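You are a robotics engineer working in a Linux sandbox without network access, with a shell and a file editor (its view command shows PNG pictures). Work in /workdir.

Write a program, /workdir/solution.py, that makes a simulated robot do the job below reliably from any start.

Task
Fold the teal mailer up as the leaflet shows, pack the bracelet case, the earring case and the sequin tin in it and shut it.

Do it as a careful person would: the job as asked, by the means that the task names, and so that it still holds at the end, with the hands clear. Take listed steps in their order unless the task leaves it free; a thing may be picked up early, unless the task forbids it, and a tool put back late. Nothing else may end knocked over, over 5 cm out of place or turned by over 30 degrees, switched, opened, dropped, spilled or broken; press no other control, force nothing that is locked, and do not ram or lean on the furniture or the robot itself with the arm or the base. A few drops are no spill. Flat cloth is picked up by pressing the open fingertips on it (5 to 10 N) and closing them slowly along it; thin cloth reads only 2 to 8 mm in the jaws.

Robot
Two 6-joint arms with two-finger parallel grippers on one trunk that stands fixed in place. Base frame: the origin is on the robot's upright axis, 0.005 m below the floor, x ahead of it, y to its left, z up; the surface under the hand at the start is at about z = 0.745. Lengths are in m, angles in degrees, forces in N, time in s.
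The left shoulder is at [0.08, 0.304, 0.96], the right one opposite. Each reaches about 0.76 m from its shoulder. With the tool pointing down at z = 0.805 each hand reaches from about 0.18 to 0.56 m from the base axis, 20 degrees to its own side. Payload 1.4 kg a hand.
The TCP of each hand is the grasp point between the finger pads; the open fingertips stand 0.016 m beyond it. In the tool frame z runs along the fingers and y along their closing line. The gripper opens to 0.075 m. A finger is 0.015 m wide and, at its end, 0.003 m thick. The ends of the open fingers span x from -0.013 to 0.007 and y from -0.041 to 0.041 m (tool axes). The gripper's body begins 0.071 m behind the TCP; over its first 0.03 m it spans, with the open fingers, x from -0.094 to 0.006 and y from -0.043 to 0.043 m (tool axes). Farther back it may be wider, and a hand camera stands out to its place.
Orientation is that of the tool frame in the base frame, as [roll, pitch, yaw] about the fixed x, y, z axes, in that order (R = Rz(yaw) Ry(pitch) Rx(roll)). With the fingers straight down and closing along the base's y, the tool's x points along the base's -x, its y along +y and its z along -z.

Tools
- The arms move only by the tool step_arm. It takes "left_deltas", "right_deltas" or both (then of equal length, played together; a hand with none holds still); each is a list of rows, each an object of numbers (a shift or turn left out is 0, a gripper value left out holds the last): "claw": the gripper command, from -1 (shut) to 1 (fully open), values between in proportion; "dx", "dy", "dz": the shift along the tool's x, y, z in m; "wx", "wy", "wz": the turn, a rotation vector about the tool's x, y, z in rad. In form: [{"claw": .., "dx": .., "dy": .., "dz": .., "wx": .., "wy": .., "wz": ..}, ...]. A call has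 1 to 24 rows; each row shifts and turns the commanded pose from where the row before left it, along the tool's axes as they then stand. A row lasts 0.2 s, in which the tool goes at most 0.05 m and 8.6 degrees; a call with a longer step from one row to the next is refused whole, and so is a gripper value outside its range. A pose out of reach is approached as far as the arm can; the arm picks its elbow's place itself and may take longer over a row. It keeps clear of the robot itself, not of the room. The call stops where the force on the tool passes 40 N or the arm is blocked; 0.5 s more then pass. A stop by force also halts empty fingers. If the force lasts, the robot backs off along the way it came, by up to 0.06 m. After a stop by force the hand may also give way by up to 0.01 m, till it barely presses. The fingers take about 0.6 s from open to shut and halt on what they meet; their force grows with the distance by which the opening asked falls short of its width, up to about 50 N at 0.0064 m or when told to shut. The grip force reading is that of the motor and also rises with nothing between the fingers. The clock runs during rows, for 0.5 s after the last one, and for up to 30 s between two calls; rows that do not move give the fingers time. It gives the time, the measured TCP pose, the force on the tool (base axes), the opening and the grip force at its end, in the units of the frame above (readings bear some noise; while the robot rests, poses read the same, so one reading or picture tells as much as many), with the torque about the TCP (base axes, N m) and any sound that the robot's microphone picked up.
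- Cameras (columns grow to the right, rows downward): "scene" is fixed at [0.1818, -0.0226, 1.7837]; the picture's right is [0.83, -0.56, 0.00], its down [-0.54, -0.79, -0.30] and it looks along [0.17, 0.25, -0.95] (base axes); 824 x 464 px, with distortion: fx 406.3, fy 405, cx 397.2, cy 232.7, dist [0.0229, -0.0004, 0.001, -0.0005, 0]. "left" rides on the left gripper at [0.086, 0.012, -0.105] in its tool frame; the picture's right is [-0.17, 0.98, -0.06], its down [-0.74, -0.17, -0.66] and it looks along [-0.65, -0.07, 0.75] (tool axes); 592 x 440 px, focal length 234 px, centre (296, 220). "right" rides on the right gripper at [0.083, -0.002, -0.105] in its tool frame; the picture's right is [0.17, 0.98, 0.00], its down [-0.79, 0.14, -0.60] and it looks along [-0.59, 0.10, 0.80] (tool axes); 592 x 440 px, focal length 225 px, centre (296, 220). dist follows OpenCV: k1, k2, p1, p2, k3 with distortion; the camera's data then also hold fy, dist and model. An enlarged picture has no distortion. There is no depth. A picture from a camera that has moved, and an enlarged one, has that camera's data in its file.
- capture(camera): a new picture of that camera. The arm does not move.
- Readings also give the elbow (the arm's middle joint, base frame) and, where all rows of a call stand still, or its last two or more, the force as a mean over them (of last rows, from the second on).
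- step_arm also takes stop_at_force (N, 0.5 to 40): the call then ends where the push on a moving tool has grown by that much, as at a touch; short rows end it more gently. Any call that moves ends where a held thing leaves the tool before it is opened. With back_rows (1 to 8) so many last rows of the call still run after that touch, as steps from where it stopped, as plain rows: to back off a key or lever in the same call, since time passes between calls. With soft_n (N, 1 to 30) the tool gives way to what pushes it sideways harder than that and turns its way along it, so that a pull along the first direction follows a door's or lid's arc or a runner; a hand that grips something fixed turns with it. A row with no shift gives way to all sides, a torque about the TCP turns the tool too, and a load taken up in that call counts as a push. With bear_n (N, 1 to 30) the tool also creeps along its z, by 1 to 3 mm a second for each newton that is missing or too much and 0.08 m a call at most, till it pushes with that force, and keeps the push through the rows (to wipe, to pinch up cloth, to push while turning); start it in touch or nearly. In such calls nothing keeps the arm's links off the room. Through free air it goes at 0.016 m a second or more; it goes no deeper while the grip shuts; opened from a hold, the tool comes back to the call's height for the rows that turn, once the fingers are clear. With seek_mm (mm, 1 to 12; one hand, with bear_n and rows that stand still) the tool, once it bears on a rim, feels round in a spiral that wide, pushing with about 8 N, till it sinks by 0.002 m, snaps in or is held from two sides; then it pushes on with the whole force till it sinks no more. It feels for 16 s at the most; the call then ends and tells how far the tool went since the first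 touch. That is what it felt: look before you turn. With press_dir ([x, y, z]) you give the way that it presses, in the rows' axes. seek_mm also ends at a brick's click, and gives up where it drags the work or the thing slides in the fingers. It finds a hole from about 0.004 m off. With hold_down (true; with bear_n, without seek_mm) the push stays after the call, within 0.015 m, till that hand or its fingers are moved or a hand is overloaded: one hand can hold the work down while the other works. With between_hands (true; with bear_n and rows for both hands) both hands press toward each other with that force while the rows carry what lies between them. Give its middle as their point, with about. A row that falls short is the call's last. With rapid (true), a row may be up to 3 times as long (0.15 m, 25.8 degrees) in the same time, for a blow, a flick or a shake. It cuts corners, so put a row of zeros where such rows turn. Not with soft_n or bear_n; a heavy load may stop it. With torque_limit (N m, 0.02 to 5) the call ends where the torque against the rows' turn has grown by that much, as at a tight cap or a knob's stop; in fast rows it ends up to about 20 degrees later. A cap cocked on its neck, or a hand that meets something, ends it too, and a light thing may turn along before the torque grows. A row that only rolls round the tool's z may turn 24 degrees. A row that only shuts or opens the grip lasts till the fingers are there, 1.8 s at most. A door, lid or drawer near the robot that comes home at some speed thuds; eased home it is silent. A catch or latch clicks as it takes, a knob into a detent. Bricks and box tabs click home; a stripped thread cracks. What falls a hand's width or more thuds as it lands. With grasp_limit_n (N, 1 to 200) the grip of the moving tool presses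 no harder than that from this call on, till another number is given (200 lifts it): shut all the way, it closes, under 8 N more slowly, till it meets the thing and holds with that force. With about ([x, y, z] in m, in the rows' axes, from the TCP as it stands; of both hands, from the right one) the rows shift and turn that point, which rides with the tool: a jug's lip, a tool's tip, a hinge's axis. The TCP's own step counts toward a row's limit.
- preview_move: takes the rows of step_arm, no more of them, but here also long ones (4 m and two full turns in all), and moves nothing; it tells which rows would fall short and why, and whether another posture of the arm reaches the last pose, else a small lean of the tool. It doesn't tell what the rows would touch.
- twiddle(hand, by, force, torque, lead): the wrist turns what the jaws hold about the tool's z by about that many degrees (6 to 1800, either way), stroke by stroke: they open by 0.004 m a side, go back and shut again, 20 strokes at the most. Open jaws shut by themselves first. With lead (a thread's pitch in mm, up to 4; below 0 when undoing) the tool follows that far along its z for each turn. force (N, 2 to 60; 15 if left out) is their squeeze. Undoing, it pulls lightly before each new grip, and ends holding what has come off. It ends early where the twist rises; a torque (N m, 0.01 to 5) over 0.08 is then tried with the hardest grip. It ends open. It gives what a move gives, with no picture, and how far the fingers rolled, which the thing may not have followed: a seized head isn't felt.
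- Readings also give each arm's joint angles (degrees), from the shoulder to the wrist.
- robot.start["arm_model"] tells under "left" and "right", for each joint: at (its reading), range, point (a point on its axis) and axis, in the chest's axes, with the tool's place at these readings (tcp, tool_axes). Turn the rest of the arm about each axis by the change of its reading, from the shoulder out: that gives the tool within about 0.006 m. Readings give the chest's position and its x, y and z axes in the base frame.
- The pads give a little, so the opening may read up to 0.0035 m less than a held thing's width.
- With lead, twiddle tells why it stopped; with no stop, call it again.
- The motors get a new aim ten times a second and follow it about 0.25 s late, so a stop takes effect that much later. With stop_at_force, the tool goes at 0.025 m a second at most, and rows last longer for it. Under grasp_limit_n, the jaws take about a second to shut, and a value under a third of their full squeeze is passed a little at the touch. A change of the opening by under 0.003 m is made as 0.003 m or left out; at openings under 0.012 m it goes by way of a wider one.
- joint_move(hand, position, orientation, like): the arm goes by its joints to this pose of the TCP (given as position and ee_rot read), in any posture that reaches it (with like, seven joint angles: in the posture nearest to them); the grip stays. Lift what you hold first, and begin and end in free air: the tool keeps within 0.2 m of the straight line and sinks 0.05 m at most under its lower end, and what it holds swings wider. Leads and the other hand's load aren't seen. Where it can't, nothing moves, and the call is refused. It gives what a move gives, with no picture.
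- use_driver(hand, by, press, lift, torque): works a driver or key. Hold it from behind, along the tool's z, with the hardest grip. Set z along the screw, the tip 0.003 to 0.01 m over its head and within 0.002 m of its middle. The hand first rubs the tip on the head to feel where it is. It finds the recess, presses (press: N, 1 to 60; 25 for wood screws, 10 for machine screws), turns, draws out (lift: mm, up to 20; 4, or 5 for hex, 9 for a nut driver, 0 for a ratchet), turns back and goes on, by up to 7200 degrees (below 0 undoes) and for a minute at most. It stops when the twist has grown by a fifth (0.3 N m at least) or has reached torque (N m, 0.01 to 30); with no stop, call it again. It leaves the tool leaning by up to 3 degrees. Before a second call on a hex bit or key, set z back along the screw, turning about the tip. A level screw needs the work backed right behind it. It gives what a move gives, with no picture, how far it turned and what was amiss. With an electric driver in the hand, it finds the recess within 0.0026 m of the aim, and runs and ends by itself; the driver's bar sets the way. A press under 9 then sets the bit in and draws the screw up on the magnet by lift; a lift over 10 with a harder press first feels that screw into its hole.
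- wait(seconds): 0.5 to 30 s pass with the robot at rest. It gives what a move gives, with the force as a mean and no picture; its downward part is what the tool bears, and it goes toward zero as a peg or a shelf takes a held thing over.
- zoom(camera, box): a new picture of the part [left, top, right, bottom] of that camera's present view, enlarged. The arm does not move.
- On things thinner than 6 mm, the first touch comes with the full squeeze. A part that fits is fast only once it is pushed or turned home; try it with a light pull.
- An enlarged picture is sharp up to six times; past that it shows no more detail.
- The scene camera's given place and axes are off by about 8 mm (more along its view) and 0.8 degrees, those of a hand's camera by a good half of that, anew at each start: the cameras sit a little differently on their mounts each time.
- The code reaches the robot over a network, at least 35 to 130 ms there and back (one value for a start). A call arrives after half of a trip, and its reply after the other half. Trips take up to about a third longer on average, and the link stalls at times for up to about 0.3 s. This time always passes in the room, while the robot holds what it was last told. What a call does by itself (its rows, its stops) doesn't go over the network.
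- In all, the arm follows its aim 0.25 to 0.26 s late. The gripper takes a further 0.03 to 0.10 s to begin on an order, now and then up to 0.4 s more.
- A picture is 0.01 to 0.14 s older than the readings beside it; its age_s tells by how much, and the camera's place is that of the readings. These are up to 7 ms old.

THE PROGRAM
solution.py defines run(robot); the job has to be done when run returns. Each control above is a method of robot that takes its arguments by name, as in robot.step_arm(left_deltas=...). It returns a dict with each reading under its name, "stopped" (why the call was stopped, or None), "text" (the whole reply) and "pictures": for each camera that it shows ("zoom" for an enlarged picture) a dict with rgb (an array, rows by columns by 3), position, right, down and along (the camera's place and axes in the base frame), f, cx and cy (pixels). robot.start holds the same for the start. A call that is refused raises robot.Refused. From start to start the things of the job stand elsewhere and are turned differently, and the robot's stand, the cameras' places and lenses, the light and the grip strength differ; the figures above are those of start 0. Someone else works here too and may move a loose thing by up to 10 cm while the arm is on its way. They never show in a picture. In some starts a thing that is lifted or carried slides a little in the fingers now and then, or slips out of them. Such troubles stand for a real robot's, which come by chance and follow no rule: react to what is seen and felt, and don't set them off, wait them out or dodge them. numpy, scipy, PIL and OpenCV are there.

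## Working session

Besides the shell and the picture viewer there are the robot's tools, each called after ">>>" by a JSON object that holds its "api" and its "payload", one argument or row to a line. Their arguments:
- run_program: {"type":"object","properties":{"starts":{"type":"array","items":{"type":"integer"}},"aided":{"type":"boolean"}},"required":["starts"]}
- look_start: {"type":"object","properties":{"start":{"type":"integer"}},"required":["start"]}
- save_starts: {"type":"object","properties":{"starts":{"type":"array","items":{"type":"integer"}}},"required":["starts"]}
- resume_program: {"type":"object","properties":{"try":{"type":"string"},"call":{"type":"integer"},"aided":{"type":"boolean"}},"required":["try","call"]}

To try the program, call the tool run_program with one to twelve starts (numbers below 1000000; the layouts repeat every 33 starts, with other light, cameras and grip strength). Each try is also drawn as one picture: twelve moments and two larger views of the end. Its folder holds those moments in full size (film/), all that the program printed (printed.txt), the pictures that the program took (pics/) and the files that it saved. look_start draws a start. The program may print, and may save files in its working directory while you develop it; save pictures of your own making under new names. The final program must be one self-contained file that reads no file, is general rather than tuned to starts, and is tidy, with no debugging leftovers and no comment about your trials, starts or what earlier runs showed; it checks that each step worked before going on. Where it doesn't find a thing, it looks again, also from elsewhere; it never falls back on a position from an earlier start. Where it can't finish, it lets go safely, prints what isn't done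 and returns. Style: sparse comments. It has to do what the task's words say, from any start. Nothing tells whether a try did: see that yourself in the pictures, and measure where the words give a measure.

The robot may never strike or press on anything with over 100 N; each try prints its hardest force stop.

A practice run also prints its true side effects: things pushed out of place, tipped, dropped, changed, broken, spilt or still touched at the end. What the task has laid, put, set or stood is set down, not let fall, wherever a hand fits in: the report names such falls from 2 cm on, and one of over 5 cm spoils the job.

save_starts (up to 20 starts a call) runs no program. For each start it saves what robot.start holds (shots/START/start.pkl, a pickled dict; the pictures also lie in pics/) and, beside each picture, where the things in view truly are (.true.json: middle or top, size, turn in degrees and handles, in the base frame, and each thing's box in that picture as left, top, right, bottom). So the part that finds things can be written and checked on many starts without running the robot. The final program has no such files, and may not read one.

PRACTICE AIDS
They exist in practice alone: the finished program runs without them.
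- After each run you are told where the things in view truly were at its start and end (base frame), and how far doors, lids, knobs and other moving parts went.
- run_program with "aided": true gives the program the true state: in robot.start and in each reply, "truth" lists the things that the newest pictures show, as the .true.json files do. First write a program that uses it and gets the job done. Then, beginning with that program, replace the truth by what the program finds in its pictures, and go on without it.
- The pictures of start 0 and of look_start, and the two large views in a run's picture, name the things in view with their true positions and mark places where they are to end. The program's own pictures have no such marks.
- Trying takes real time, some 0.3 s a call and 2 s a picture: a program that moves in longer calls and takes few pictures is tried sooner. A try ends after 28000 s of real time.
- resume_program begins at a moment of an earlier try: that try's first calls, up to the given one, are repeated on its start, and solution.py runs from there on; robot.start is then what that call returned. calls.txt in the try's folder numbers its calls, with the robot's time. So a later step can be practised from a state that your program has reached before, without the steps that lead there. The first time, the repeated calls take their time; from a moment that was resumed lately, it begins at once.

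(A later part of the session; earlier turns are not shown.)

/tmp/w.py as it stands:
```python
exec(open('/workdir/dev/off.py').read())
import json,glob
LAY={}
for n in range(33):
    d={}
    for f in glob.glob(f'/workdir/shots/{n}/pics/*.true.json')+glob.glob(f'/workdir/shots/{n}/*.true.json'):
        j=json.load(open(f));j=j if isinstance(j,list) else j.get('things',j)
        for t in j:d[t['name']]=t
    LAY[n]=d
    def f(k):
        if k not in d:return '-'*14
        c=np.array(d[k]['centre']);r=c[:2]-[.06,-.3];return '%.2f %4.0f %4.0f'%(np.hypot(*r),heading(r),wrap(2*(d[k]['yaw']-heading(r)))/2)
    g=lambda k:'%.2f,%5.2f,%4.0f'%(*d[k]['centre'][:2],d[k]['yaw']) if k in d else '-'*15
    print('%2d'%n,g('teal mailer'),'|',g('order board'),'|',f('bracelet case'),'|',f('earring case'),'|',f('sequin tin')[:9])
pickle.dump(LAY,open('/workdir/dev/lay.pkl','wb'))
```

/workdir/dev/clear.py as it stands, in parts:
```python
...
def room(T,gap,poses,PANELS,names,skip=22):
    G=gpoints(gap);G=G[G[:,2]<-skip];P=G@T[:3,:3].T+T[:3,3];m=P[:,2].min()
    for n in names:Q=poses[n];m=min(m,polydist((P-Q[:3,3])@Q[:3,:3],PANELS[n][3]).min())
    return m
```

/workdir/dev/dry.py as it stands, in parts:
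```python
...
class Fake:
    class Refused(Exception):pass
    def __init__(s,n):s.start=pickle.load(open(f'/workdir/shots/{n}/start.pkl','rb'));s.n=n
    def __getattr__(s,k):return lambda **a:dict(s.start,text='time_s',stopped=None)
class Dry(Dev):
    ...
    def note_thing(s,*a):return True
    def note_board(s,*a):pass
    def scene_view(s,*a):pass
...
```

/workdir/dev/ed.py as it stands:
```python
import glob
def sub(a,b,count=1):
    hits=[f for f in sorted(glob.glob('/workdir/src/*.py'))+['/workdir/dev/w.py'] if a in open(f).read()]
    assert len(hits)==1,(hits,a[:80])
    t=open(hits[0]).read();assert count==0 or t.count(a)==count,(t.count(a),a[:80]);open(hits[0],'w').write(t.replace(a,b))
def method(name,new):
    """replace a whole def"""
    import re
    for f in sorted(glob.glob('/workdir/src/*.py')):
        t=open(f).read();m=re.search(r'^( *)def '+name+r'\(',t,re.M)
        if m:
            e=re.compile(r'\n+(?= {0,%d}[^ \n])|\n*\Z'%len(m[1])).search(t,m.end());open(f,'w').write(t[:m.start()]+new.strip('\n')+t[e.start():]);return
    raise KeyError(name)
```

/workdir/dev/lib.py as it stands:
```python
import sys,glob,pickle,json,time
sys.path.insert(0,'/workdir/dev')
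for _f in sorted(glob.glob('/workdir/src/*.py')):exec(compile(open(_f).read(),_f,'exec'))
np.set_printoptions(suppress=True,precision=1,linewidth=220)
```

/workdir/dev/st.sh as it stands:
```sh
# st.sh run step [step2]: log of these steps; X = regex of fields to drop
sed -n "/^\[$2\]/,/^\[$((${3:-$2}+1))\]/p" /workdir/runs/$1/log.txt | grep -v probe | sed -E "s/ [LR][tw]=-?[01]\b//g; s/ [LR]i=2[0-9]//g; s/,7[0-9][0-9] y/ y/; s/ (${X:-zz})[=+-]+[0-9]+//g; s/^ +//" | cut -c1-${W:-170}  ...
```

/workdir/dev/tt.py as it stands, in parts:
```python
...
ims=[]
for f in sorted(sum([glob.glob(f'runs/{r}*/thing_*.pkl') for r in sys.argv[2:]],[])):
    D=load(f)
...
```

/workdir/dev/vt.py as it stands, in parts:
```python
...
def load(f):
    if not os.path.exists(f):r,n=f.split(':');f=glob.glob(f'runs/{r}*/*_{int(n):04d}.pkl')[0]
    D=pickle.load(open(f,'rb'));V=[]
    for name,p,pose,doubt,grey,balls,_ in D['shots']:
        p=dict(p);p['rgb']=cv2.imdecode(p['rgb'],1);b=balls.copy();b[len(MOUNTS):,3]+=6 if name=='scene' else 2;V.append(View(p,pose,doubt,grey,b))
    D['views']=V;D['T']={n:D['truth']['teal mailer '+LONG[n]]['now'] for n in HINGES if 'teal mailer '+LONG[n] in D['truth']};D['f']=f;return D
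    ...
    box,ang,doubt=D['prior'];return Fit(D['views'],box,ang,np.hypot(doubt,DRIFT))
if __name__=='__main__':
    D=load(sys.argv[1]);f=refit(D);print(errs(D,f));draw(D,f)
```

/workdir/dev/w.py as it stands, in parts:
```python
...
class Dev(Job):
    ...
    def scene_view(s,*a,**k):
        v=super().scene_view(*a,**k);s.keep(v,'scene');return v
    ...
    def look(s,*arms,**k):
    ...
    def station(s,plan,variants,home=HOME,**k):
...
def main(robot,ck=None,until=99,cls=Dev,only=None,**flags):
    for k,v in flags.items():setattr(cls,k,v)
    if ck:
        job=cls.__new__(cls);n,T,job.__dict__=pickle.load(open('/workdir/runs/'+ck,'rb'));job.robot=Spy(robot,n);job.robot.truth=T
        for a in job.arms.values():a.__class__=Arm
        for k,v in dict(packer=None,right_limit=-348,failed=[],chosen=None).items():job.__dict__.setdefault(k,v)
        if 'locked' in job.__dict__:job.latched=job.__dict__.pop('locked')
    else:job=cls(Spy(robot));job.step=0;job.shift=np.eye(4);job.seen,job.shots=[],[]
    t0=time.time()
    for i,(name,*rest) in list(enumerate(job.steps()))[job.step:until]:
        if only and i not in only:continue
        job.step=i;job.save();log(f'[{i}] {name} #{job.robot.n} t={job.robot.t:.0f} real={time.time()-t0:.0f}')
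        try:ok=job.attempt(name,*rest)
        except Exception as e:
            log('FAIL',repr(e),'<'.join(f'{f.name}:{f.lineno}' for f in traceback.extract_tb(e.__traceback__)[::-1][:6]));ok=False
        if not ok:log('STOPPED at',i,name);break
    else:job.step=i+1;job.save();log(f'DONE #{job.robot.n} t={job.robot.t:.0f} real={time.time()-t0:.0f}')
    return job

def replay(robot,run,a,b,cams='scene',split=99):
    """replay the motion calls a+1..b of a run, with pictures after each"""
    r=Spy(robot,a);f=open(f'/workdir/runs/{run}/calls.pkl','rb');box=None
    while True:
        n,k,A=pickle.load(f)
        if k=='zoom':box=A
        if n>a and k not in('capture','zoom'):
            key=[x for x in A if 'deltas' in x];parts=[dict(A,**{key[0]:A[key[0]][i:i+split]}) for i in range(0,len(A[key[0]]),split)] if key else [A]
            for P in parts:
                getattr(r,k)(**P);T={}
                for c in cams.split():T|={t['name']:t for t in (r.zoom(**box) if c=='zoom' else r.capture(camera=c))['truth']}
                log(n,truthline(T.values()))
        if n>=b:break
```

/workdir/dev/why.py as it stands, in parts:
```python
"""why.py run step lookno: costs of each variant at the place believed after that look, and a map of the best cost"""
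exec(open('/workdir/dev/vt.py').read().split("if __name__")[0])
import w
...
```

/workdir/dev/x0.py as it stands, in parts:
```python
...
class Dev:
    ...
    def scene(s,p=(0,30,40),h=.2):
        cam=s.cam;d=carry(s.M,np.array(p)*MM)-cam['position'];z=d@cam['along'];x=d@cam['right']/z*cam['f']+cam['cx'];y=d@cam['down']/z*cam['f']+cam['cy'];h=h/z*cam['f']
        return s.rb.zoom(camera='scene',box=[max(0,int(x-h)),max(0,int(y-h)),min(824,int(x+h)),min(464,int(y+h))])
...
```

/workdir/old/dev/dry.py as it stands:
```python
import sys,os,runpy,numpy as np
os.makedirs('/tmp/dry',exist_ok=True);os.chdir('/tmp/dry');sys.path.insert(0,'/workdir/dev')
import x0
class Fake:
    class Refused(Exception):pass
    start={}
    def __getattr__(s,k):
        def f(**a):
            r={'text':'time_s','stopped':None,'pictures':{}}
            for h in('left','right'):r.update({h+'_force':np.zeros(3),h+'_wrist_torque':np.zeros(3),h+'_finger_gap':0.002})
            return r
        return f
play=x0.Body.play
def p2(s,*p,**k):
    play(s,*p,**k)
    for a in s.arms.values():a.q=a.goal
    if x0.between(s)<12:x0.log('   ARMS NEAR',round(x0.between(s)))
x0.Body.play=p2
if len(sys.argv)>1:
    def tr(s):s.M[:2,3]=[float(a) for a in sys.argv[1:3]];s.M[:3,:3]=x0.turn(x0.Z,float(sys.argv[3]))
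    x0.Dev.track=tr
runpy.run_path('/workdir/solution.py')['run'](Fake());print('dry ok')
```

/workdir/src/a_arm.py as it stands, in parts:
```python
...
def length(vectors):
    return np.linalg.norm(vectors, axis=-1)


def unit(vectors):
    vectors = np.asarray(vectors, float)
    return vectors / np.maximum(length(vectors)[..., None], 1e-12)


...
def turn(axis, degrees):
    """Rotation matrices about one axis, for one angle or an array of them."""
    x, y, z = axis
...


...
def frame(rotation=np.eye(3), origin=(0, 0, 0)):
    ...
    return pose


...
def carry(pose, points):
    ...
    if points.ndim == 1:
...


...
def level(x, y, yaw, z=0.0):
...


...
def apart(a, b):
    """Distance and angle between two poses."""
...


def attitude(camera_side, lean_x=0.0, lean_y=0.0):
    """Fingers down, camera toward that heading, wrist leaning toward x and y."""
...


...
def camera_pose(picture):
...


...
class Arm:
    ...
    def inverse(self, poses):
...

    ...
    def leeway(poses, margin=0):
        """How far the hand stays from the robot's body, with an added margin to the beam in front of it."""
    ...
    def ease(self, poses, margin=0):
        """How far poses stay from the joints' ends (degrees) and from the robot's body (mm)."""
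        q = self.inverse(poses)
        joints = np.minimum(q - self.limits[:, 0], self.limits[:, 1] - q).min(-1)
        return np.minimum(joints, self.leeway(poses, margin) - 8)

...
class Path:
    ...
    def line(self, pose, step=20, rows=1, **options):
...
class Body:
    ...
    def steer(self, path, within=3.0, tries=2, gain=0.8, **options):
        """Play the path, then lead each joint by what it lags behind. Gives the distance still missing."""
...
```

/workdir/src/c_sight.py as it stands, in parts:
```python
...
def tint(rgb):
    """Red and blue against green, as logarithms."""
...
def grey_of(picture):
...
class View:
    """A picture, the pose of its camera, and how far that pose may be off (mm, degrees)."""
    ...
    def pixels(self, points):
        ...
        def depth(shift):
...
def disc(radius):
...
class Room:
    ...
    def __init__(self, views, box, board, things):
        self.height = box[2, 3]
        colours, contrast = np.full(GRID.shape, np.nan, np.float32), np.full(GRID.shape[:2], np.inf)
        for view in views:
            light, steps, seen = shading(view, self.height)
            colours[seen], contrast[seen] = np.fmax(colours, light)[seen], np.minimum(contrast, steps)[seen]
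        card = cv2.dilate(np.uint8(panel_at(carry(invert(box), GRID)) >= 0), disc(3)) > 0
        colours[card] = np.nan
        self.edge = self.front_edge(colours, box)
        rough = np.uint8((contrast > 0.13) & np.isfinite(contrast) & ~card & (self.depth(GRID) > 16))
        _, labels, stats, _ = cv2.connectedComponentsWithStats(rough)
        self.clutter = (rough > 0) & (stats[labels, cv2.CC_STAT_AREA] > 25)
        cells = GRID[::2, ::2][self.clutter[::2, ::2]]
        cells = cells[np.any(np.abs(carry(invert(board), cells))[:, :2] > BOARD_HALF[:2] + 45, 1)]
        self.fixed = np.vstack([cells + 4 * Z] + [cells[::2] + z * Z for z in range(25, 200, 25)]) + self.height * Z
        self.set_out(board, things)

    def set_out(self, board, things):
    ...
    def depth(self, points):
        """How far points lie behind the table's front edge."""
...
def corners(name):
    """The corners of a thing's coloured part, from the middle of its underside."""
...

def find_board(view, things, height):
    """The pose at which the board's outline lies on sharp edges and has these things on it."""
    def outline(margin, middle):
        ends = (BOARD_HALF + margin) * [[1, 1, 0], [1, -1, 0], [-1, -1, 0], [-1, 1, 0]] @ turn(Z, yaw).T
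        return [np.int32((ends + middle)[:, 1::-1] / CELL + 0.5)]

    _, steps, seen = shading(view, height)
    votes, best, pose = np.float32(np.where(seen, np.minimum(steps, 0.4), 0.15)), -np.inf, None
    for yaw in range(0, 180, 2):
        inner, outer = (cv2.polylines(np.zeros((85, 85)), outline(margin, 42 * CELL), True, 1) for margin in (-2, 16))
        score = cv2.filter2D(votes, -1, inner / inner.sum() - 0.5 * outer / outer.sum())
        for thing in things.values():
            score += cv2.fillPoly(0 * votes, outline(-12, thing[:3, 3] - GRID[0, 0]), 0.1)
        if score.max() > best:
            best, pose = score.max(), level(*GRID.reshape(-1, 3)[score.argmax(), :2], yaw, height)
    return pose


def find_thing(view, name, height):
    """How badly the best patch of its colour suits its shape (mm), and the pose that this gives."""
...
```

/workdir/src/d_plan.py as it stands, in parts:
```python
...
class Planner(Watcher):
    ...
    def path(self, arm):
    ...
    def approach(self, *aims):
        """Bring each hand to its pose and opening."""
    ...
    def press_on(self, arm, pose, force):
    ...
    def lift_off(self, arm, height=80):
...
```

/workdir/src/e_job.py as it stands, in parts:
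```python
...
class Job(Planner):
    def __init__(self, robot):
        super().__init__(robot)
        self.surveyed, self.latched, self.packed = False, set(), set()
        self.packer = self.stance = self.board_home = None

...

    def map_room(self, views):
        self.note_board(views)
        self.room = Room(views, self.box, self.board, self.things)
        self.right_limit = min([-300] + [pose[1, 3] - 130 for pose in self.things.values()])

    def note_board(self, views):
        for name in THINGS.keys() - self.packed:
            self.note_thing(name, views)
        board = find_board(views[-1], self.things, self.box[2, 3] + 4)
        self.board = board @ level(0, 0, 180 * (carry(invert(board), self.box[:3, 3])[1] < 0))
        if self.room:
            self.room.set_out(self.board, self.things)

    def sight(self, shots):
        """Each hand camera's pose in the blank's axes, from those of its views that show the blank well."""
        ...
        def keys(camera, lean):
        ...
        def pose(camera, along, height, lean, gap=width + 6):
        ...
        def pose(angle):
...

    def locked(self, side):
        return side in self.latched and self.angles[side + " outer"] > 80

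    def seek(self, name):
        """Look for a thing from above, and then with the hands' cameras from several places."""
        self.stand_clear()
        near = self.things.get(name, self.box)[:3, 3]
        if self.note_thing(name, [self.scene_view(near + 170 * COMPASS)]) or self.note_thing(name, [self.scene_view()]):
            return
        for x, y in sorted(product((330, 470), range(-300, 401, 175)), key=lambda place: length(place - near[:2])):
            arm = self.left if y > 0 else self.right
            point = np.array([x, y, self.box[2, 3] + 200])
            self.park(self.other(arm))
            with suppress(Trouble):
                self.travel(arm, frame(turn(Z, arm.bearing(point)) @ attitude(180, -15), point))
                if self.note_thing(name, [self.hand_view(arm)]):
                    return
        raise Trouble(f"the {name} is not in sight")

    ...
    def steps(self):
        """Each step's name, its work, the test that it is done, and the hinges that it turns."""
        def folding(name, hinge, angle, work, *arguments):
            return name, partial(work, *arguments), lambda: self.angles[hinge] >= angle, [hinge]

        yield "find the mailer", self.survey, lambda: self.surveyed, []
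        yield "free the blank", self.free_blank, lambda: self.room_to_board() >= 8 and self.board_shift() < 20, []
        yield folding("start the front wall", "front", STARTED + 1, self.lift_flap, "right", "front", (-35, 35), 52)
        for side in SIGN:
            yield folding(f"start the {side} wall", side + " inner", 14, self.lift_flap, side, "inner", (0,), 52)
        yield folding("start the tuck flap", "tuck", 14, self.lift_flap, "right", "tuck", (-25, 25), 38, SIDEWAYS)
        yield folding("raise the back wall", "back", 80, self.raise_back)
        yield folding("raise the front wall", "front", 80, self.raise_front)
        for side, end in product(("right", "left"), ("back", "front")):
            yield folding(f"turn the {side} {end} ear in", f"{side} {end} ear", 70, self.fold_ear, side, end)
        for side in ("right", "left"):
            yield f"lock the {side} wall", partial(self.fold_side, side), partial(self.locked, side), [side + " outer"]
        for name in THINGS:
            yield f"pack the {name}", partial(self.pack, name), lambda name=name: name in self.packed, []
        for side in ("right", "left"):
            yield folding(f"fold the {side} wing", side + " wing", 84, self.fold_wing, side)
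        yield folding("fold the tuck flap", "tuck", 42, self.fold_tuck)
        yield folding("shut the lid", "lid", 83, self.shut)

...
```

View /workdir/dev/a.png

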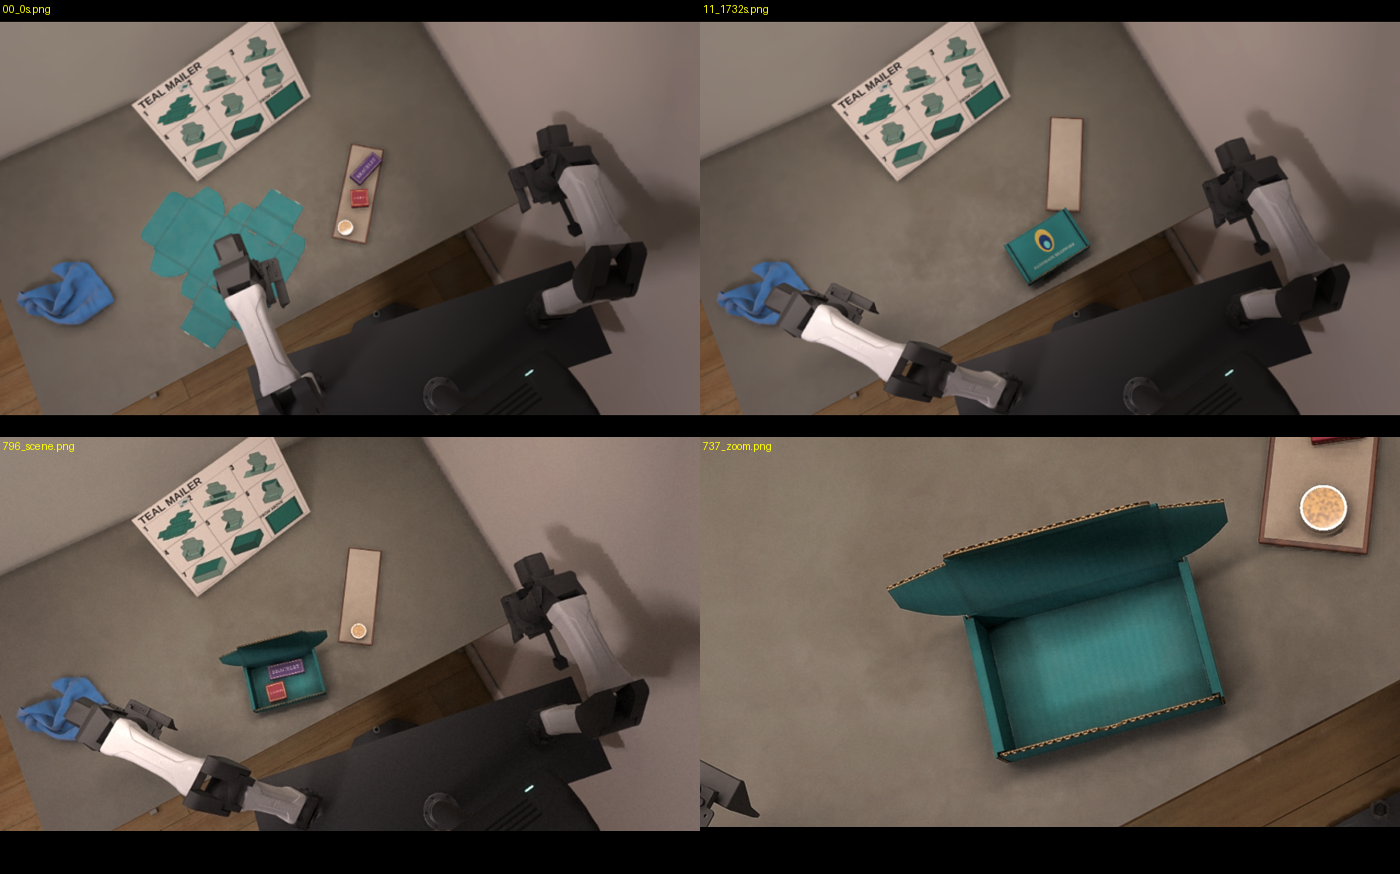

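```bash
cd /workdir && for r in 106_start7 106_start5; do X='[LR][bf]e|L|[LR][tio]|T|B|F' N=24 W=110 bash dev/st.sh $r 14 | sed 's/|.*//; s/TROUBLE.*/TROUBLE/; s/thing //; s/ case//; s/  */ /g' | tr '\n' ';'; echo; done; cat > /tmp/t7.py <<'E'
exec(open('/workdir/dev/vt.py').read().split("if __name__")[0])
ims=[]
for r,k in(('106_start7',4),('106_start5',2)):
  F=[]
  for f in sorted(glob.glob(f'runs/{r}/thing_*.pkl')):
    D=load(f)
    if 'brace' not in D['name'] or D['step']<14 or D['shots'][0][0]=='scene':continue
    v=D['views'][0];n=D['name'];h=D['box'][2,3]-HALF_CARD+BOARD;err,p=find_thing(v,n,h)
    im=np.uint8(255*(v.picture['rgb'][...,::-1]/255)**.7).copy();colour=THINGS[n][3];along=v.tint@np.float32(unit(colour))
    mask=np.uint8((along>0.45*length(colour))&(along>cos(28)*length(v.tint)));cv2.drawContours(im,cv2.findContours(mask,cv2.RETR_EXTERNAL,1)[0],-1,(0,255,0),1)
    cv2.putText(im,f[-8:-4]+' %.1f'%err,(2,16),0,.6,(255,255,255));F.append(cv2.resize(im,None,fx=.75,fy=.75,interpolation=3))
    if len(F)==k:break
  ims+=F
cv2.imwrite('dev/a.png',np.vstack([np.hstack(ims[:3]),np.hstack(ims[3:])]))
E
python3 /tmp/t7.py
```

```text
[14] pack the bracelet #526 t=969 real=1507;bracelet [0.2 0.5 0.1];station 0 r r;TROUBLE;#534 414,123 y-88 ;bracelet [0.8 0.2 0.4];earring [ 0.1 -0.1 3.6];sequin tin [-2.1 -2.1 0.3];bracelet [0.2 0.5 0.1];station 2 r r;bracelet [1.7 0.9 0.5];TROUBLE;#548 414,123 y-88 ;bracelet [0.7 0.2 0.4];earring [ 0.1 -0.1 3.6];sequin tin [-2.1 -2.1 0.3];bracelet [0.4 0.4 0.2];station 4 r r;bracelet [2.4 1.4 0.5];TROUBLE;#562 414,123 y-88 ;bracelet [0.8 0.2 0.5];earring [ 0.1 -0.1 3.6];sequin tin [-2.1 -2.1 0.3];
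[14] pack the bracelet #641 t=1250 real=1868;bracelet [ 0.1 -0.8 -0. ];station 166>4 L421,146,-86;#645 464,136 y-88 ;#653 435,138 y-88 ;station 0 r r;bracelet [ 1.2 -1. 0.5];bracelet [ 1.5 -0.8 0.8];TROUBLE;#664 435,138 y-88 ;earring [-0.6 1. -0.4];bracelet [ 1.1 -1.6 0.8];sequin tin [-2.8 1.3 -6.7];bracelet [ 0.3 -0.7 0.4];station 2 r r;bracelet [ 1.4 -1.6 0.7];bracelet [ 1.2 -2.5 1.1];bracelet [ 0.5 -2.6 1. ];#681 435,138 y-88 ;#690 434,138 y-88 ;bracelet [-0.8 -0.3 0.4];bracelet [-3. 30.1 10. ] tilt 0;[15] pack the earring #693 t=1338 real=1952;
```

View /workdir/dev/a.png

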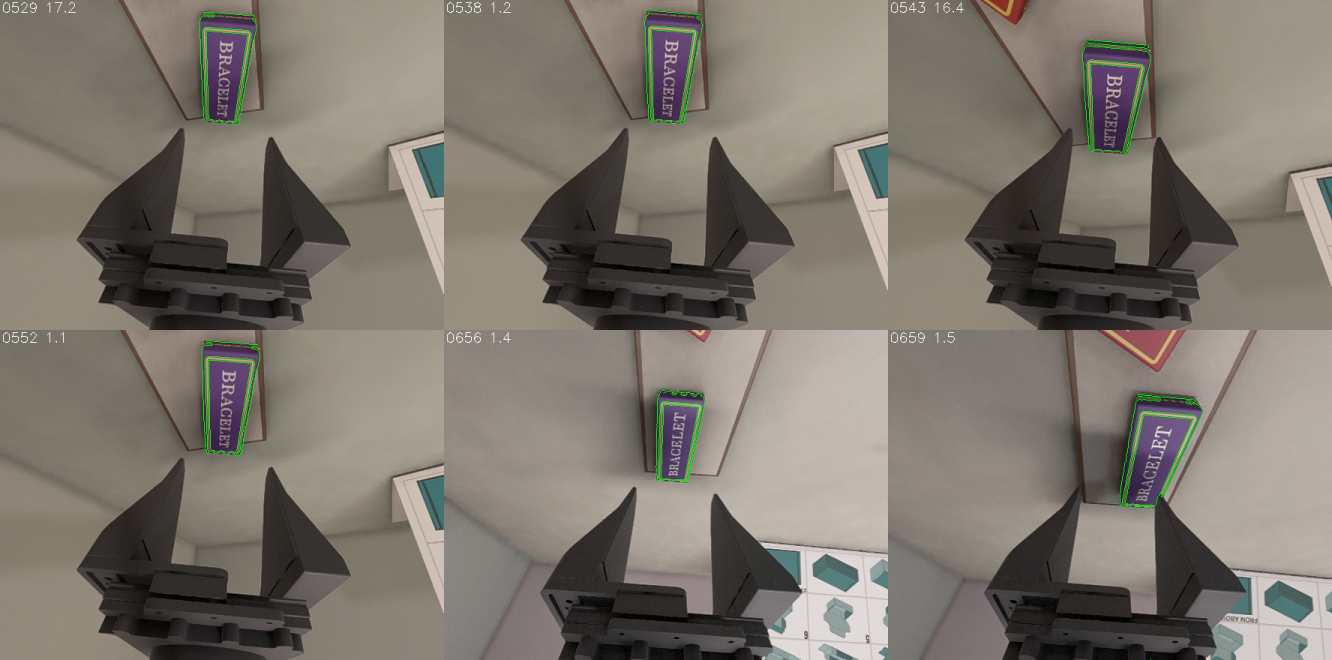

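```bash
cd /workdir && cat > /tmp/e.py <<'E'
import sys;sys.path.insert(0,'dev')
from ed import *
method('find_thing','''
def find_thing(view, name, height):
    """For each patch of its colour: how badly that suits its shape (mm), and the pose that it gives."""
    lens, ways, colour = view.picture, COMPASS[:, :2].T, THINGS[name][-1]
    along = view.tint @ np.float32(unit(colour))
    mask = np.uint8((along > 0.45 * length(colour)) & (along > cos(28) * length(view.tint)))
    mask = cv2.morphologyEx(mask, cv2.MORPH_CLOSE, disc(1 + int(4 * lens["f"] / (view.pose[2, 3] - height))))
    patches, _ = cv2.findContours(mask, cv2.RETR_EXTERNAL, cv2.CHAIN_APPROX_NONE)
    for patch in sorted(patches, key=cv2.contourArea)[-12:]:
        rays = np.c_[patch[:, 0] - [lens["cx"], lens["cy"]], np.full(len(patch), lens["f"])] @ view.pose[:3, :3].T
        scales = (height + THICK - view.pose[2, 3]) / np.minimum(rays[:, 2:], -1e-3)
        middle, size, yaw = cv2.minAreaRect(np.float32(view.pose[:2, 3] + scales * rays[:, :2]))
        if not 25 < min(size) <= max(size) < 150 or scales.mean() > 4:
            continue
        guess, extent = level(*middle, yaw + 90 * np.argmax(size), height), (patch[:, 0] @ ways).max(0) + 0.4

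        def misfit(change):
            return scales.mean() * ((view.pixels(carry(guess @ level(*change), corners(name))) @ ways).max(0) - extent)

        result = least_squares(misfit, np.zeros(3), x_scale=5, max_nfev=12)
        yield result.fun.std() + abs(result.fun.mean()) / 4, guess @ level(*result.x)
''')
method('note_thing','''
    def note_thing(self, name, views, support=BOARD):
        """Take the best patch on the table for the thing, favouring one near where it was last seen."""
        def doubt(error, pose):
            return error + length(pose[:2, 3] - self.things.get(name, pose)[:2, 3]) / 100

        height = self.box[2, 3] - HALF_CARD + support
        found = [(error, pose) for view in views for error, pose in find_thing(view, name, height)
                 if error < 4.5 and (not self.room or self.room.depth(pose[:3, 3]) > -15)]
        if found:
            self.things[name] = min(found, key=lambda patch: doubt(*patch))[1]
        return bool(found)
''')
E
python3 /tmp/e.py; cat > dev/ta.py <<'E'
"""all stored thing views: best candidate vs truth"""
exec(open('/workdir/dev/vt.py').read().split("if __name__")[0])
R={};bad=[]
def test(tag,v,n,h,P,kind):
    C=[(e,length((p-P)[:2,3]),p) for e,p in find_thing(v,n,h)];good=[c for c in C if c[1]<35];wrong=[c for c in C if c[1]>=35 and c[0]<4.5]
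    g=min([c[0] for c in good],default=99);R.setdefault((n,kind),[]).append(g)
    if g>3.2 or wrong:bad.append(f'{tag} {n[:3]} {kind} {g:.1f}'+''.join(' w%.1f@%d,%d'%(c[0],*c[2][:2,3]) for c in wrong))
for f in sorted(sum([glob.glob(f'runs/{r}*/thing_*.pkl') for r in sys.argv[1:] if r!='shots'],[])):
    D=load(f);n=D['name'];t=D['truth'].get(n)
    if t:test(f[5:8]+f[14:16]+f[-7:-4],D['views'][0],n,D['box'][2,3]-HALF_CARD+BOARD,D['shift']@level(*np.array(t['centre'][:2])*1e3,0),D['shots'][0][0][0].replace('l','r'))
if 'shots' in sys.argv:
  for d in sorted(glob.glob('shots/*/')):
    S=pickle.load(open(d+'start.pkl','rb'));p=S['pictures']['scene'];v=View(p,camera_pose(p),(10,.8),grey_of(p),MOUNTS)
    T=json.load(open(glob.glob(d+'pics/*scene.true.json')[0]));T={t['name']:t for t in (T if isinstance(T,list) else T['things'])}
    for n in THINGS:
        if n in T:test(d[6:-1],v,n,750,level(*np.array(T[n]['centre'][:2])*1e3,0),'0')
for k,x in R.items():print(k,len(x),np.percentile(x,[10,50,90]))
print('; '.join(bad)[:2500])
E
python3 dev/ta.py 106 shots
```

```text
('bracelet case', 's') 20 [0.6 1.  2.4]
('earring case', 's') 10 [0.7 1.3 2. ]
('bracelet case', 'r') 22 [1.1 1.3 1.5]
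('earring case', 'r') 9 [0.7 1.2 1.4]
('sequin tin', 's') 26 [ 1.5 99.  99. ]
('sequin tin', 'r') 14 [ 0.5  1.  99. ]
('bracelet case', '0') 39 [1.1 1.8 8.9]
('earring case', '0') 39 [ 1.2  2.2 99. ]
('sequin tin', '0') 39 [ 1.2  1.5 99. ]
1064/736 seq s 99.0; 1064/737 seq s 99.0 w2.9@188,-87; 1064/740 seq r 99.0; 1064/747 seq s 99.0 w2.3@188,-87; 1064/748 seq s 99.0; 1064/749 seq s 99.0 w3.2@189,-87; 1064/752 seq r 99.0; 1064/759 seq s 99.0 w2.4@187,-86; 1064/760 seq s 99.0; 1064/761 seq s 99.0 w3.7@187,-90; 1064/764 seq r 99.0; 1064/771 seq s 99.0; 1064/772 seq s 99.0; 1064/773 seq s 99.0 w4.1@184,-83; 1064/776 seq r 99.0; 1064/783 seq s 99.0 w3.4@185,-93; 1064/784 seq s 99.0; 1064/785 seq s 99.0 w3.2@187,-81; 1064/815 seq s 99.0; 1065/758 seq s 99.0; 1066/664 seq s 99.0; 0 bra 0 9.6; 0 ear 0 99.0; 1 ear 0 99.0; 1 seq 0 99.0; 11 bra 0 99.0 w2.7@389,-150; 11 ear 0 99.0 w2.4@317,-85; 14 bra 0 99.0 w1.6@374,3; 14 ear 0 99.0; 14 seq 0 99.0; 15 ear 0 7.3; 17 seq 0 99.0; 19 ear 0 5.3; 2 bra 0 99.0; 2 ear 0 6.9; 21 ear 0 6.5; 27 bra 0 8.7; 27 ear 0 5.6; 28 seq 0 99.0; 29 ear 0 4.0; 29 seq 0 99.0 w3.2@230,-290; 3 seq 0 1.3 w3.6@178,-109; 30 bra 0 4.3; 31 ear 0 99.0; 31 seq 0 99.0; 37 seq 0 99.0; 4 seq 0 99.0; 45 ear 0 4.0; 6 ear 0 3.9; 70 seq 0 99.0; 8 ear 0 99.0
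```

```bash
cd /workdir && cat > /tmp/e.py <<'E'
import sys;sys.path.insert(0,'dev')
from ed import *
sub('def find_thing(view, name, height):','def find_thing(view, name, height, strength=0.45):')
sub('along > 0.45 * length(colour)','along > strength * length(colour)')
E
python3 /tmp/e.py; sed -i 's/for e,p in find_thing(v,n,h)\]/for e,p in [*find_thing(v,n,h),*((e+1,p) for e,p in find_thing(v,n,h,float(os.environ.get("S",.25))))]]/' dev/ta.py; S=.25 python3 dev/ta.py 106 shots | cut -c1-1500
```

```text
('bracelet case', 's') 20 [0.6 1.  2.4]
('earring case', 's') 10 [0.7 1.3 1.9]
('bracelet case', 'r') 22 [1.1 1.3 1.5]
('earring case', 'r') 9 [0.7 1.2 1.4]
('sequin tin', 's') 26 [ 1.5  3.4 99. ]
('sequin tin', 'r') 14 [ 0.5  1.  99. ]
('bracelet case', '0') 39 [1.1 1.8 8.2]
('earring case', '0') 39 [ 1.2  2.1 99. ]
('sequin tin', '0') 39 [ 1.2  1.5 99. ]
1064/736 seq s 99.0; 1064/737 seq s 99.0 w2.9@188,-87; 1064/740 seq r 99.0; 1064/747 seq s 99.0 w2.3@188,-87; 1064/748 seq s 99.0; 1064/749 seq s 99.0 w3.2@189,-87; 1064/752 seq r 99.0; 1064/759 seq s 3.4 w2.4@187,-86; 1064/760 seq s 99.0; 1064/761 seq s 3.4 w3.7@187,-90; 1064/764 seq r 99.0; 1064/771 seq s 3.4; 1064/772 seq s 99.0; 1064/773 seq s 99.0 w4.1@184,-83; 1064/776 seq r 99.0; 1064/783 seq s 3.4 w3.4@185,-93; 1064/784 seq s 99.0; 1064/785 seq s 99.0 w3.2@187,-81; 1064/815 seq s 99.0; 1065/758 seq s 99.0; 0 bra 0 9.6; 0 ear 0 99.0; 1 ear 0 99.0; 1 seq 0 99.0; 11 bra 0 99.0 w2.7@389,-150 w2.6@390,-151; 11 ear 0 99.0 w2.4@317,-85 w3.0@318,-86; 11 seq 0 1.5 w2.3@261,-21; 14 bra 0 99.0 w1.6@374,3 w2.1@375,3; 14 ear 0 99.0; 14 seq 0 99.0; 15 ear 0 6.9; 19 ear 0 5.3; 2 bra 0 99.0; 2 ear 0 6.9; 21 ear 0 6.5; 27 bra 0 7.8; 27 ear 0 5.6; 28 seq 0 99.0; 29 ear 0 3.4; 29 seq 0 99.0 w3.2@230,-290; 3 seq 0 1.3 w3.6@178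,-109; 30 bra 0 4.3; 31 ear 0 99.0; 31 seq 0 99.0; 37 seq 0 99.0; 4 seq 0 99.0; 45 ear 0 4.0; 6 ear 0 3.9; 70 seq 0 99.0; 8 ear 0 99.0
```

```bash
cd /workdir && cat > /tmp/t8.py <<'E'
exec(open('/workdir/dev/vt.py').read().split("if __name__")[0])
ims=[];n='sequin tin'
def crop(v,P,tag):
    c=v.pixels(carry(P,rim(n)));m=c.mean(0);r=max(np.ptp(c,axis=0))*1.3;k=70/r;M=np.array([[k,0,70-k*m[0]],[0,k,70-k*m[1]]])
    colour=THINGS[n][3];along=v.tint@np.float32(unit(colour))/length(colour);ok=along*length(colour)>cos(28)*length(v.tint)
    A=np.uint8(np.dstack([ok*100,along*400,along*400]).clip(0,255))
    im=np.vstack([cv2.warpAffine(x,M,(140,140),flags=cv2.INTER_NEAREST) for x in(v.picture['rgb'][...,::-1],A)]);cv2.putText(im,tag,(2,12),0,.4,(255,0,0));ims.append(im)
for a in ('106_start4:736','106_start4:737','106_start4:815','106_start5:758','106_start6:664'):
    D=load(glob.glob(f'runs/{a.split(":")[0]}/thing_0{a.split(":")[1]}.pkl')[0]);crop(D['views'][0],D['shift']@level(*np.array(D['truth'][n]['centre'][:2])*1e3,0,D['truth'][n]['centre'][2]*1e3-8),a[4:])
for d in (1,4,14,28,29,31,37,70):
    S=pickle.load(open(f'shots/{d}/start.pkl','rb'));p=S['pictures']['scene'];v=View(p,camera_pose(p),(10,.8),grey_of(p),MOUNTS)
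    T=json.load(open(glob.glob(f'shots/{d}/pics/*scene.true.json')[0]));T={t['name']:t for t in (T if isinstance(T,list) else T['things'])};crop(v,level(*np.array(T[n]['centre'][:2])*1e3,0,750),str(d))
cv2.imwrite('dev/a.png',np.hstack(ims[:5]+ims[6:7]+ims[8:10]+ims[11:]))
E
python3 /tmp/t8.py
```

```text
(no output)
```

View /workdir/dev/a.png

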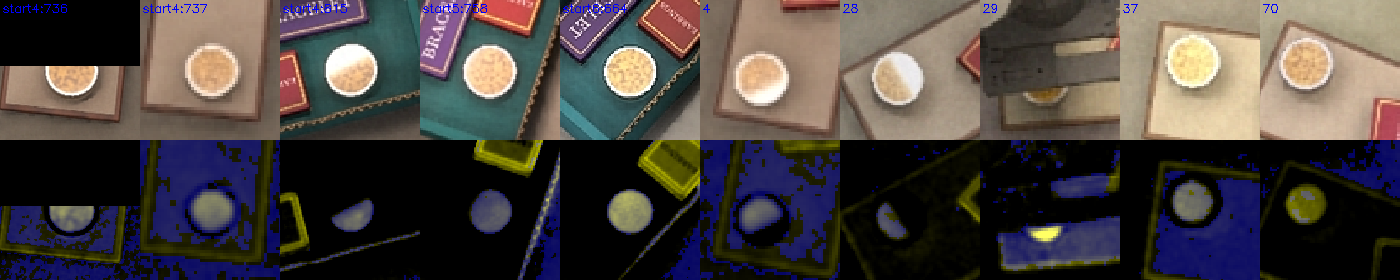

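```bash
cd /workdir && cat > /tmp/e.py <<'E'
import sys;sys.path.insert(0,'dev')
from ed import *
method('find_thing','''
def patches(view, name, distance):
    """Outlines of the patches that have a thing's colour. From high above, the tin may glare instead."""
    *_, period, colour = THINGS[name]
    along = view.tint @ np.float32(unit(colour))
    masks = [(along > 0.45 * length(colour)) & (along > cos(28) * length(view.tint))]
    masks += [view.rgb[..., 0] > light for light in (205, 228, 248) if period < 90 and distance > 500]
    for mask in masks:
        mask = cv2.morphologyEx(np.uint8(mask), cv2.MORPH_CLOSE, disc(1 + int(4 * view.picture["f"] / distance)))
        yield from sorted(cv2.findContours(mask, cv2.RETR_EXTERNAL, cv2.CHAIN_APPROX_NONE)[0], key=len)[-20:]


def find_thing(view, name, height):
    """For each patch of its colour: how badly that suits its shape (mm), and the pose that it gives."""
    lens, ways = view.picture, COMPASS[:, :2].T
    for patch in patches(view, name, view.pose[2, 3] - height):
        rays = np.c_[patch[:, 0] - [lens["cx"], lens["cy"]], np.full(len(patch), lens["f"])] @ view.pose[:3, :3].T
        scales = (height + THICK - view.pose[2, 3]) / np.minimum(rays[:, 2:], -1e-3)
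        middle, size, yaw = cv2.minAreaRect(np.float32(view.pose[:2, 3] + scales * rays[:, :2]))
        if min(size) < 28 or max(size) > 1.6 * THINGS[name][0] or scales.mean() > 4:
            continue
        guess, extent = level(*middle, yaw + 90 * np.argmax(size), height), (patch[:, 0] @ ways).max(0) + 0.4

        def misfit(change):
            return scales.mean() * ((view.pixels(carry(guess @ level(*change), corners(name))) @ ways).max(0) - extent)

        result = least_squares(misfit, np.zeros(3), x_scale=5, max_nfev=12)
        yield result.fun.std() + abs(result.fun.mean()) / 4, guess @ level(*result.x)
''')
sub('''def find_board(view, things, height):
    """The pose at which the board's outline lies on sharp edges and has these things on it."""''','''def find_board(view, points, height):
    """The pose at which the board's outline lies on sharp edges and takes in the most of these points."""''')
sub('''        for thing in things.values():
            score += cv2.fillPoly(0 * votes, outline(-12, thing[:3, 3] - GRID[0, 0]), 0.1)''','''        for point in points:
            score += cv2.fillPoly(0 * votes, outline(-12, point - GRID[0, 0]), 0.1)''')
method('note_board','''
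    def note_board(self, views):
        seen = [self.things[name] for name in THINGS.keys() - self.packed if self.note_thing(name, views)]
        points = [pose[:3, 3] for pose in seen + [self.board] * self.surveyed]
        board = find_board(views[-1], points, self.box[2, 3] + 4)
        self.board = board @ level(0, 0, 180 * (board[1, 1] < 0))
        if self.surveyed:
            self.room.set_out(self.board, self.things)
''')
sub('''    def map_room(self, views):
''','''    def map_room(self, views):
        self.things = {}
''')
sub('''        self.fixed = np.vstack([cells + 4 * Z] + [cells[::2] + z * Z for z in range(25, 200, 25)]) + self.height * Z
''','''        cells = np.vstack([cells + 4 * Z] + [cells[::2] + z * Z for z in range(25, 200, 25)]) + self.height * Z
        self.fixed = np.vstack([cells, carry(board, BOARD_SKIN)])
''')
sub('''        near = self.things.get(name, self.box)[:3, 3]
        if self.note_thing(name, [self.scene_view(near + 170 * COMPASS)]) or self.note_thing(name, [self.scene_view()]):
            return
''','''        whole = self.scene_view()
        self.note_board([whole])
        near = self.things.get(name, self.board)[:3, 3]
        if self.note_thing(name, [self.scene_view(near + 170 * COMPASS)]) or self.note_thing(name, [whole]):
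            return
''')
# reach
sub('''        """How far poses stay from the joints' ends (degrees) and from the robot's body (mm)."""
        q = self.inverse(poses)
        joints = np.minimum(q - self.limits[:, 0], self.limits[:, 1] - q).min(-1)
        return np.minimum(joints, self.leeway(poses, margin) - 8)''','''        """How far poses stay from the joints' ends (degrees), from full stretch and from the robot's body (mm)."""
        q = self.inverse(poses)
        joints = np.minimum(q - self.limits[:, 0], self.limits[:, 1] - q).min(-1)
        elbow = q[..., 2] - self.limits[2, 0]
        return np.min([joints, elbow * (elbow + 16) / 80, self.leeway(poses, margin) - 8], 0)''')
# seat
sub('''    def locked(self, side):''','''    def seat_side(self, side):
        """Press on a locked wall's top, so that its tabs go all the way home."""
        def pose(camera, tilt, height):
            return frame(turn(X, tilt) @ attitude(camera), (92.5, -8, height))

        def plan(arm, *stance):
            return {arm: [pose(*stance, 64), pose(*stance, 120)]}

        arm, *stance = self.station(plan, [(0, side, *way) for way in product(self.arms.values(), (0, 180), (10, 20))])
        self.approach((arm, pose(*stance, 110), NARROW))
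        self.steer(self.path(arm).line(pose(*stance, 78), 10))
        self.press_on(arm, pose(*stance, 64), 19)
        missed = apart(arm.tip(), arm.tip(arm.goal))[0] > 12
        self.lift_off(arm, 45)
        self.fix(top=87, inner=92.5)
        self.look(arm)
        if not missed:
            self.seated.add(side)

    def locked(self, side):''')
sub('''        for name in THINGS:
            yield f"pack''','''        for side in ("right", "left"):
            yield f"press the {side} wall home", partial(self.seat_side, side), lambda side=side: side in self.seated, []
        for name in THINGS:
            yield f"pack''')
sub("self.surveyed, self.latched, self.packed = False, set(), set()","self.surveyed, self.latched, self.seated, self.packed = False, set(), set(), set()")
sub("failed=[],chosen=None)","failed=[],chosen=None,seated=set())")
E
python3 /tmp/e.py; sed -i 's/\[\*find_thing(v,n,h),\*((e+1.*))))\]\]/find_thing(v,n,h)]/' dev/ta.py; python3 dev/ta.py 106 shots | cut -c1-1500 | tail -5; grep -n "step" dev/dry.py dev/s.py dev/w.py | cut -c1-140
```

```text
('sequin tin', 'r') 14 [ 0.5  1.  99. ]
('bracelet case', '0') 39 [ 1.1  1.8 26.7]
('earring case', '0') 39 [ 1.2  2.2 99. ]
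('sequin tin', '0') 39 [ 0.6  1.3 99. ]
1064/736 seq s 99.0; 1064/740 seq r 99.0; 1064/748 seq s 99.0; 1064/749 seq s 0.5 w3.2@189,-87; 1064/752 seq r 99.0; 1064/759 seq s 0.5 w2.4@187,-86; 1064/760 seq s 99.0; 1064/764 seq r 99.0; 1064/772 seq s 99.0; 1064/773 seq s 0.5 w4.1@184,-83; 1064/776 seq r 99.0; 1064/783 seq s 0.5 w3.4@185,-93; 1064/784 seq s 99.0; 1064/785 seq s 0.5 w3.2@187,-81; 1065/665 seq s 0.9 w3.5@353,-242; 1065/758 seq s 0.4 w3.9@395,49 w2.8@496,-210 w3.6@396,49; 0 bra 0 99.0; 0 ear 0 99.0; 1 ear 0 99.0; 1 seq 0 99.0; 11 bra 0 99.0 w2.7@389,-150; 11 ear 0 99.0 w2.4@317,-85; 14 bra 0 99.0 w1.6@374,3; 14 ear 0 99.0; 14 seq 0 99.0; 15 ear 0 7.3; 15 seq 0 1.2 w4.3@231,69; 17 seq 0 99.0 w3.8@203,24; 19 ear 0 5.3; 2 bra 0 99.0; 2 ear 0 6.9; 21 ear 0 6.5; 26 seq 0 1.3 w3.1@878,33 w3.8@837,95; 27 bra 0 8.7; 27 ear 0 5.6; 29 ear 0 4.0; 29 seq 0 99.0 w3.2@230,-290; 30 bra 0 4.3; 31 ear 0 99.0; 31 seq 0 99.0; 45 ear 0 4.0; 6 ear 0 3.9; 6 seq 0 1.2 w3.5@448,-168; 79 seq 0 1.4 w3.5@1010,185; 8 ear 0 99.0
dev/dry.py:17:    def opening(s,a):return 45 if 14<=s.step<=16 and a is s.packer and s.picking else 2.6 if a.gap==0 else a.gap+5*(2<=s.step<
dev/dry.py:18:    picking=False;step=0
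dev/dry.py:44:        if s.step not in eval(sys.argv[3]):
dev/w.py:34:        if s.DUMP:pickle.dump(dict(k,shots=s.shots,truth=s.fresh(),step=s.step,side=s.side,shift=s.shift),open(f'{kind}_{s.robot
dev/w.py:63:        if s.step>0:
dev/w.py:98:        r=s.robot;s.robot=None;s.seen,s.shots=[],[];pickle.dump((r.n,r.truth,s.__dict__),open(f'ck{s.step:02d}.pkl','wb'));s.rob
dev/w.py:106:    else:job=cls(Spy(robot));job.step=0;job.shift=np.eye(4);job.seen,job.shots=[],[]
dev/w.py:108:    for i,(name,*rest) in list(enumerate(job.steps()))[job.step:until]:
dev/w.py:110:        job.step=i;job.save();log(f'[{i}] {name} #{job.robot.n} t={job.robot.t:.0f} real={time.time()-t0:.0f}')
dev/w.py:115:    else:job.step=i+1;job.save();log(f'DONE #{job.robot.n} t={job.robot.t:.0f} real={time.time()-t0:.0f}')
```

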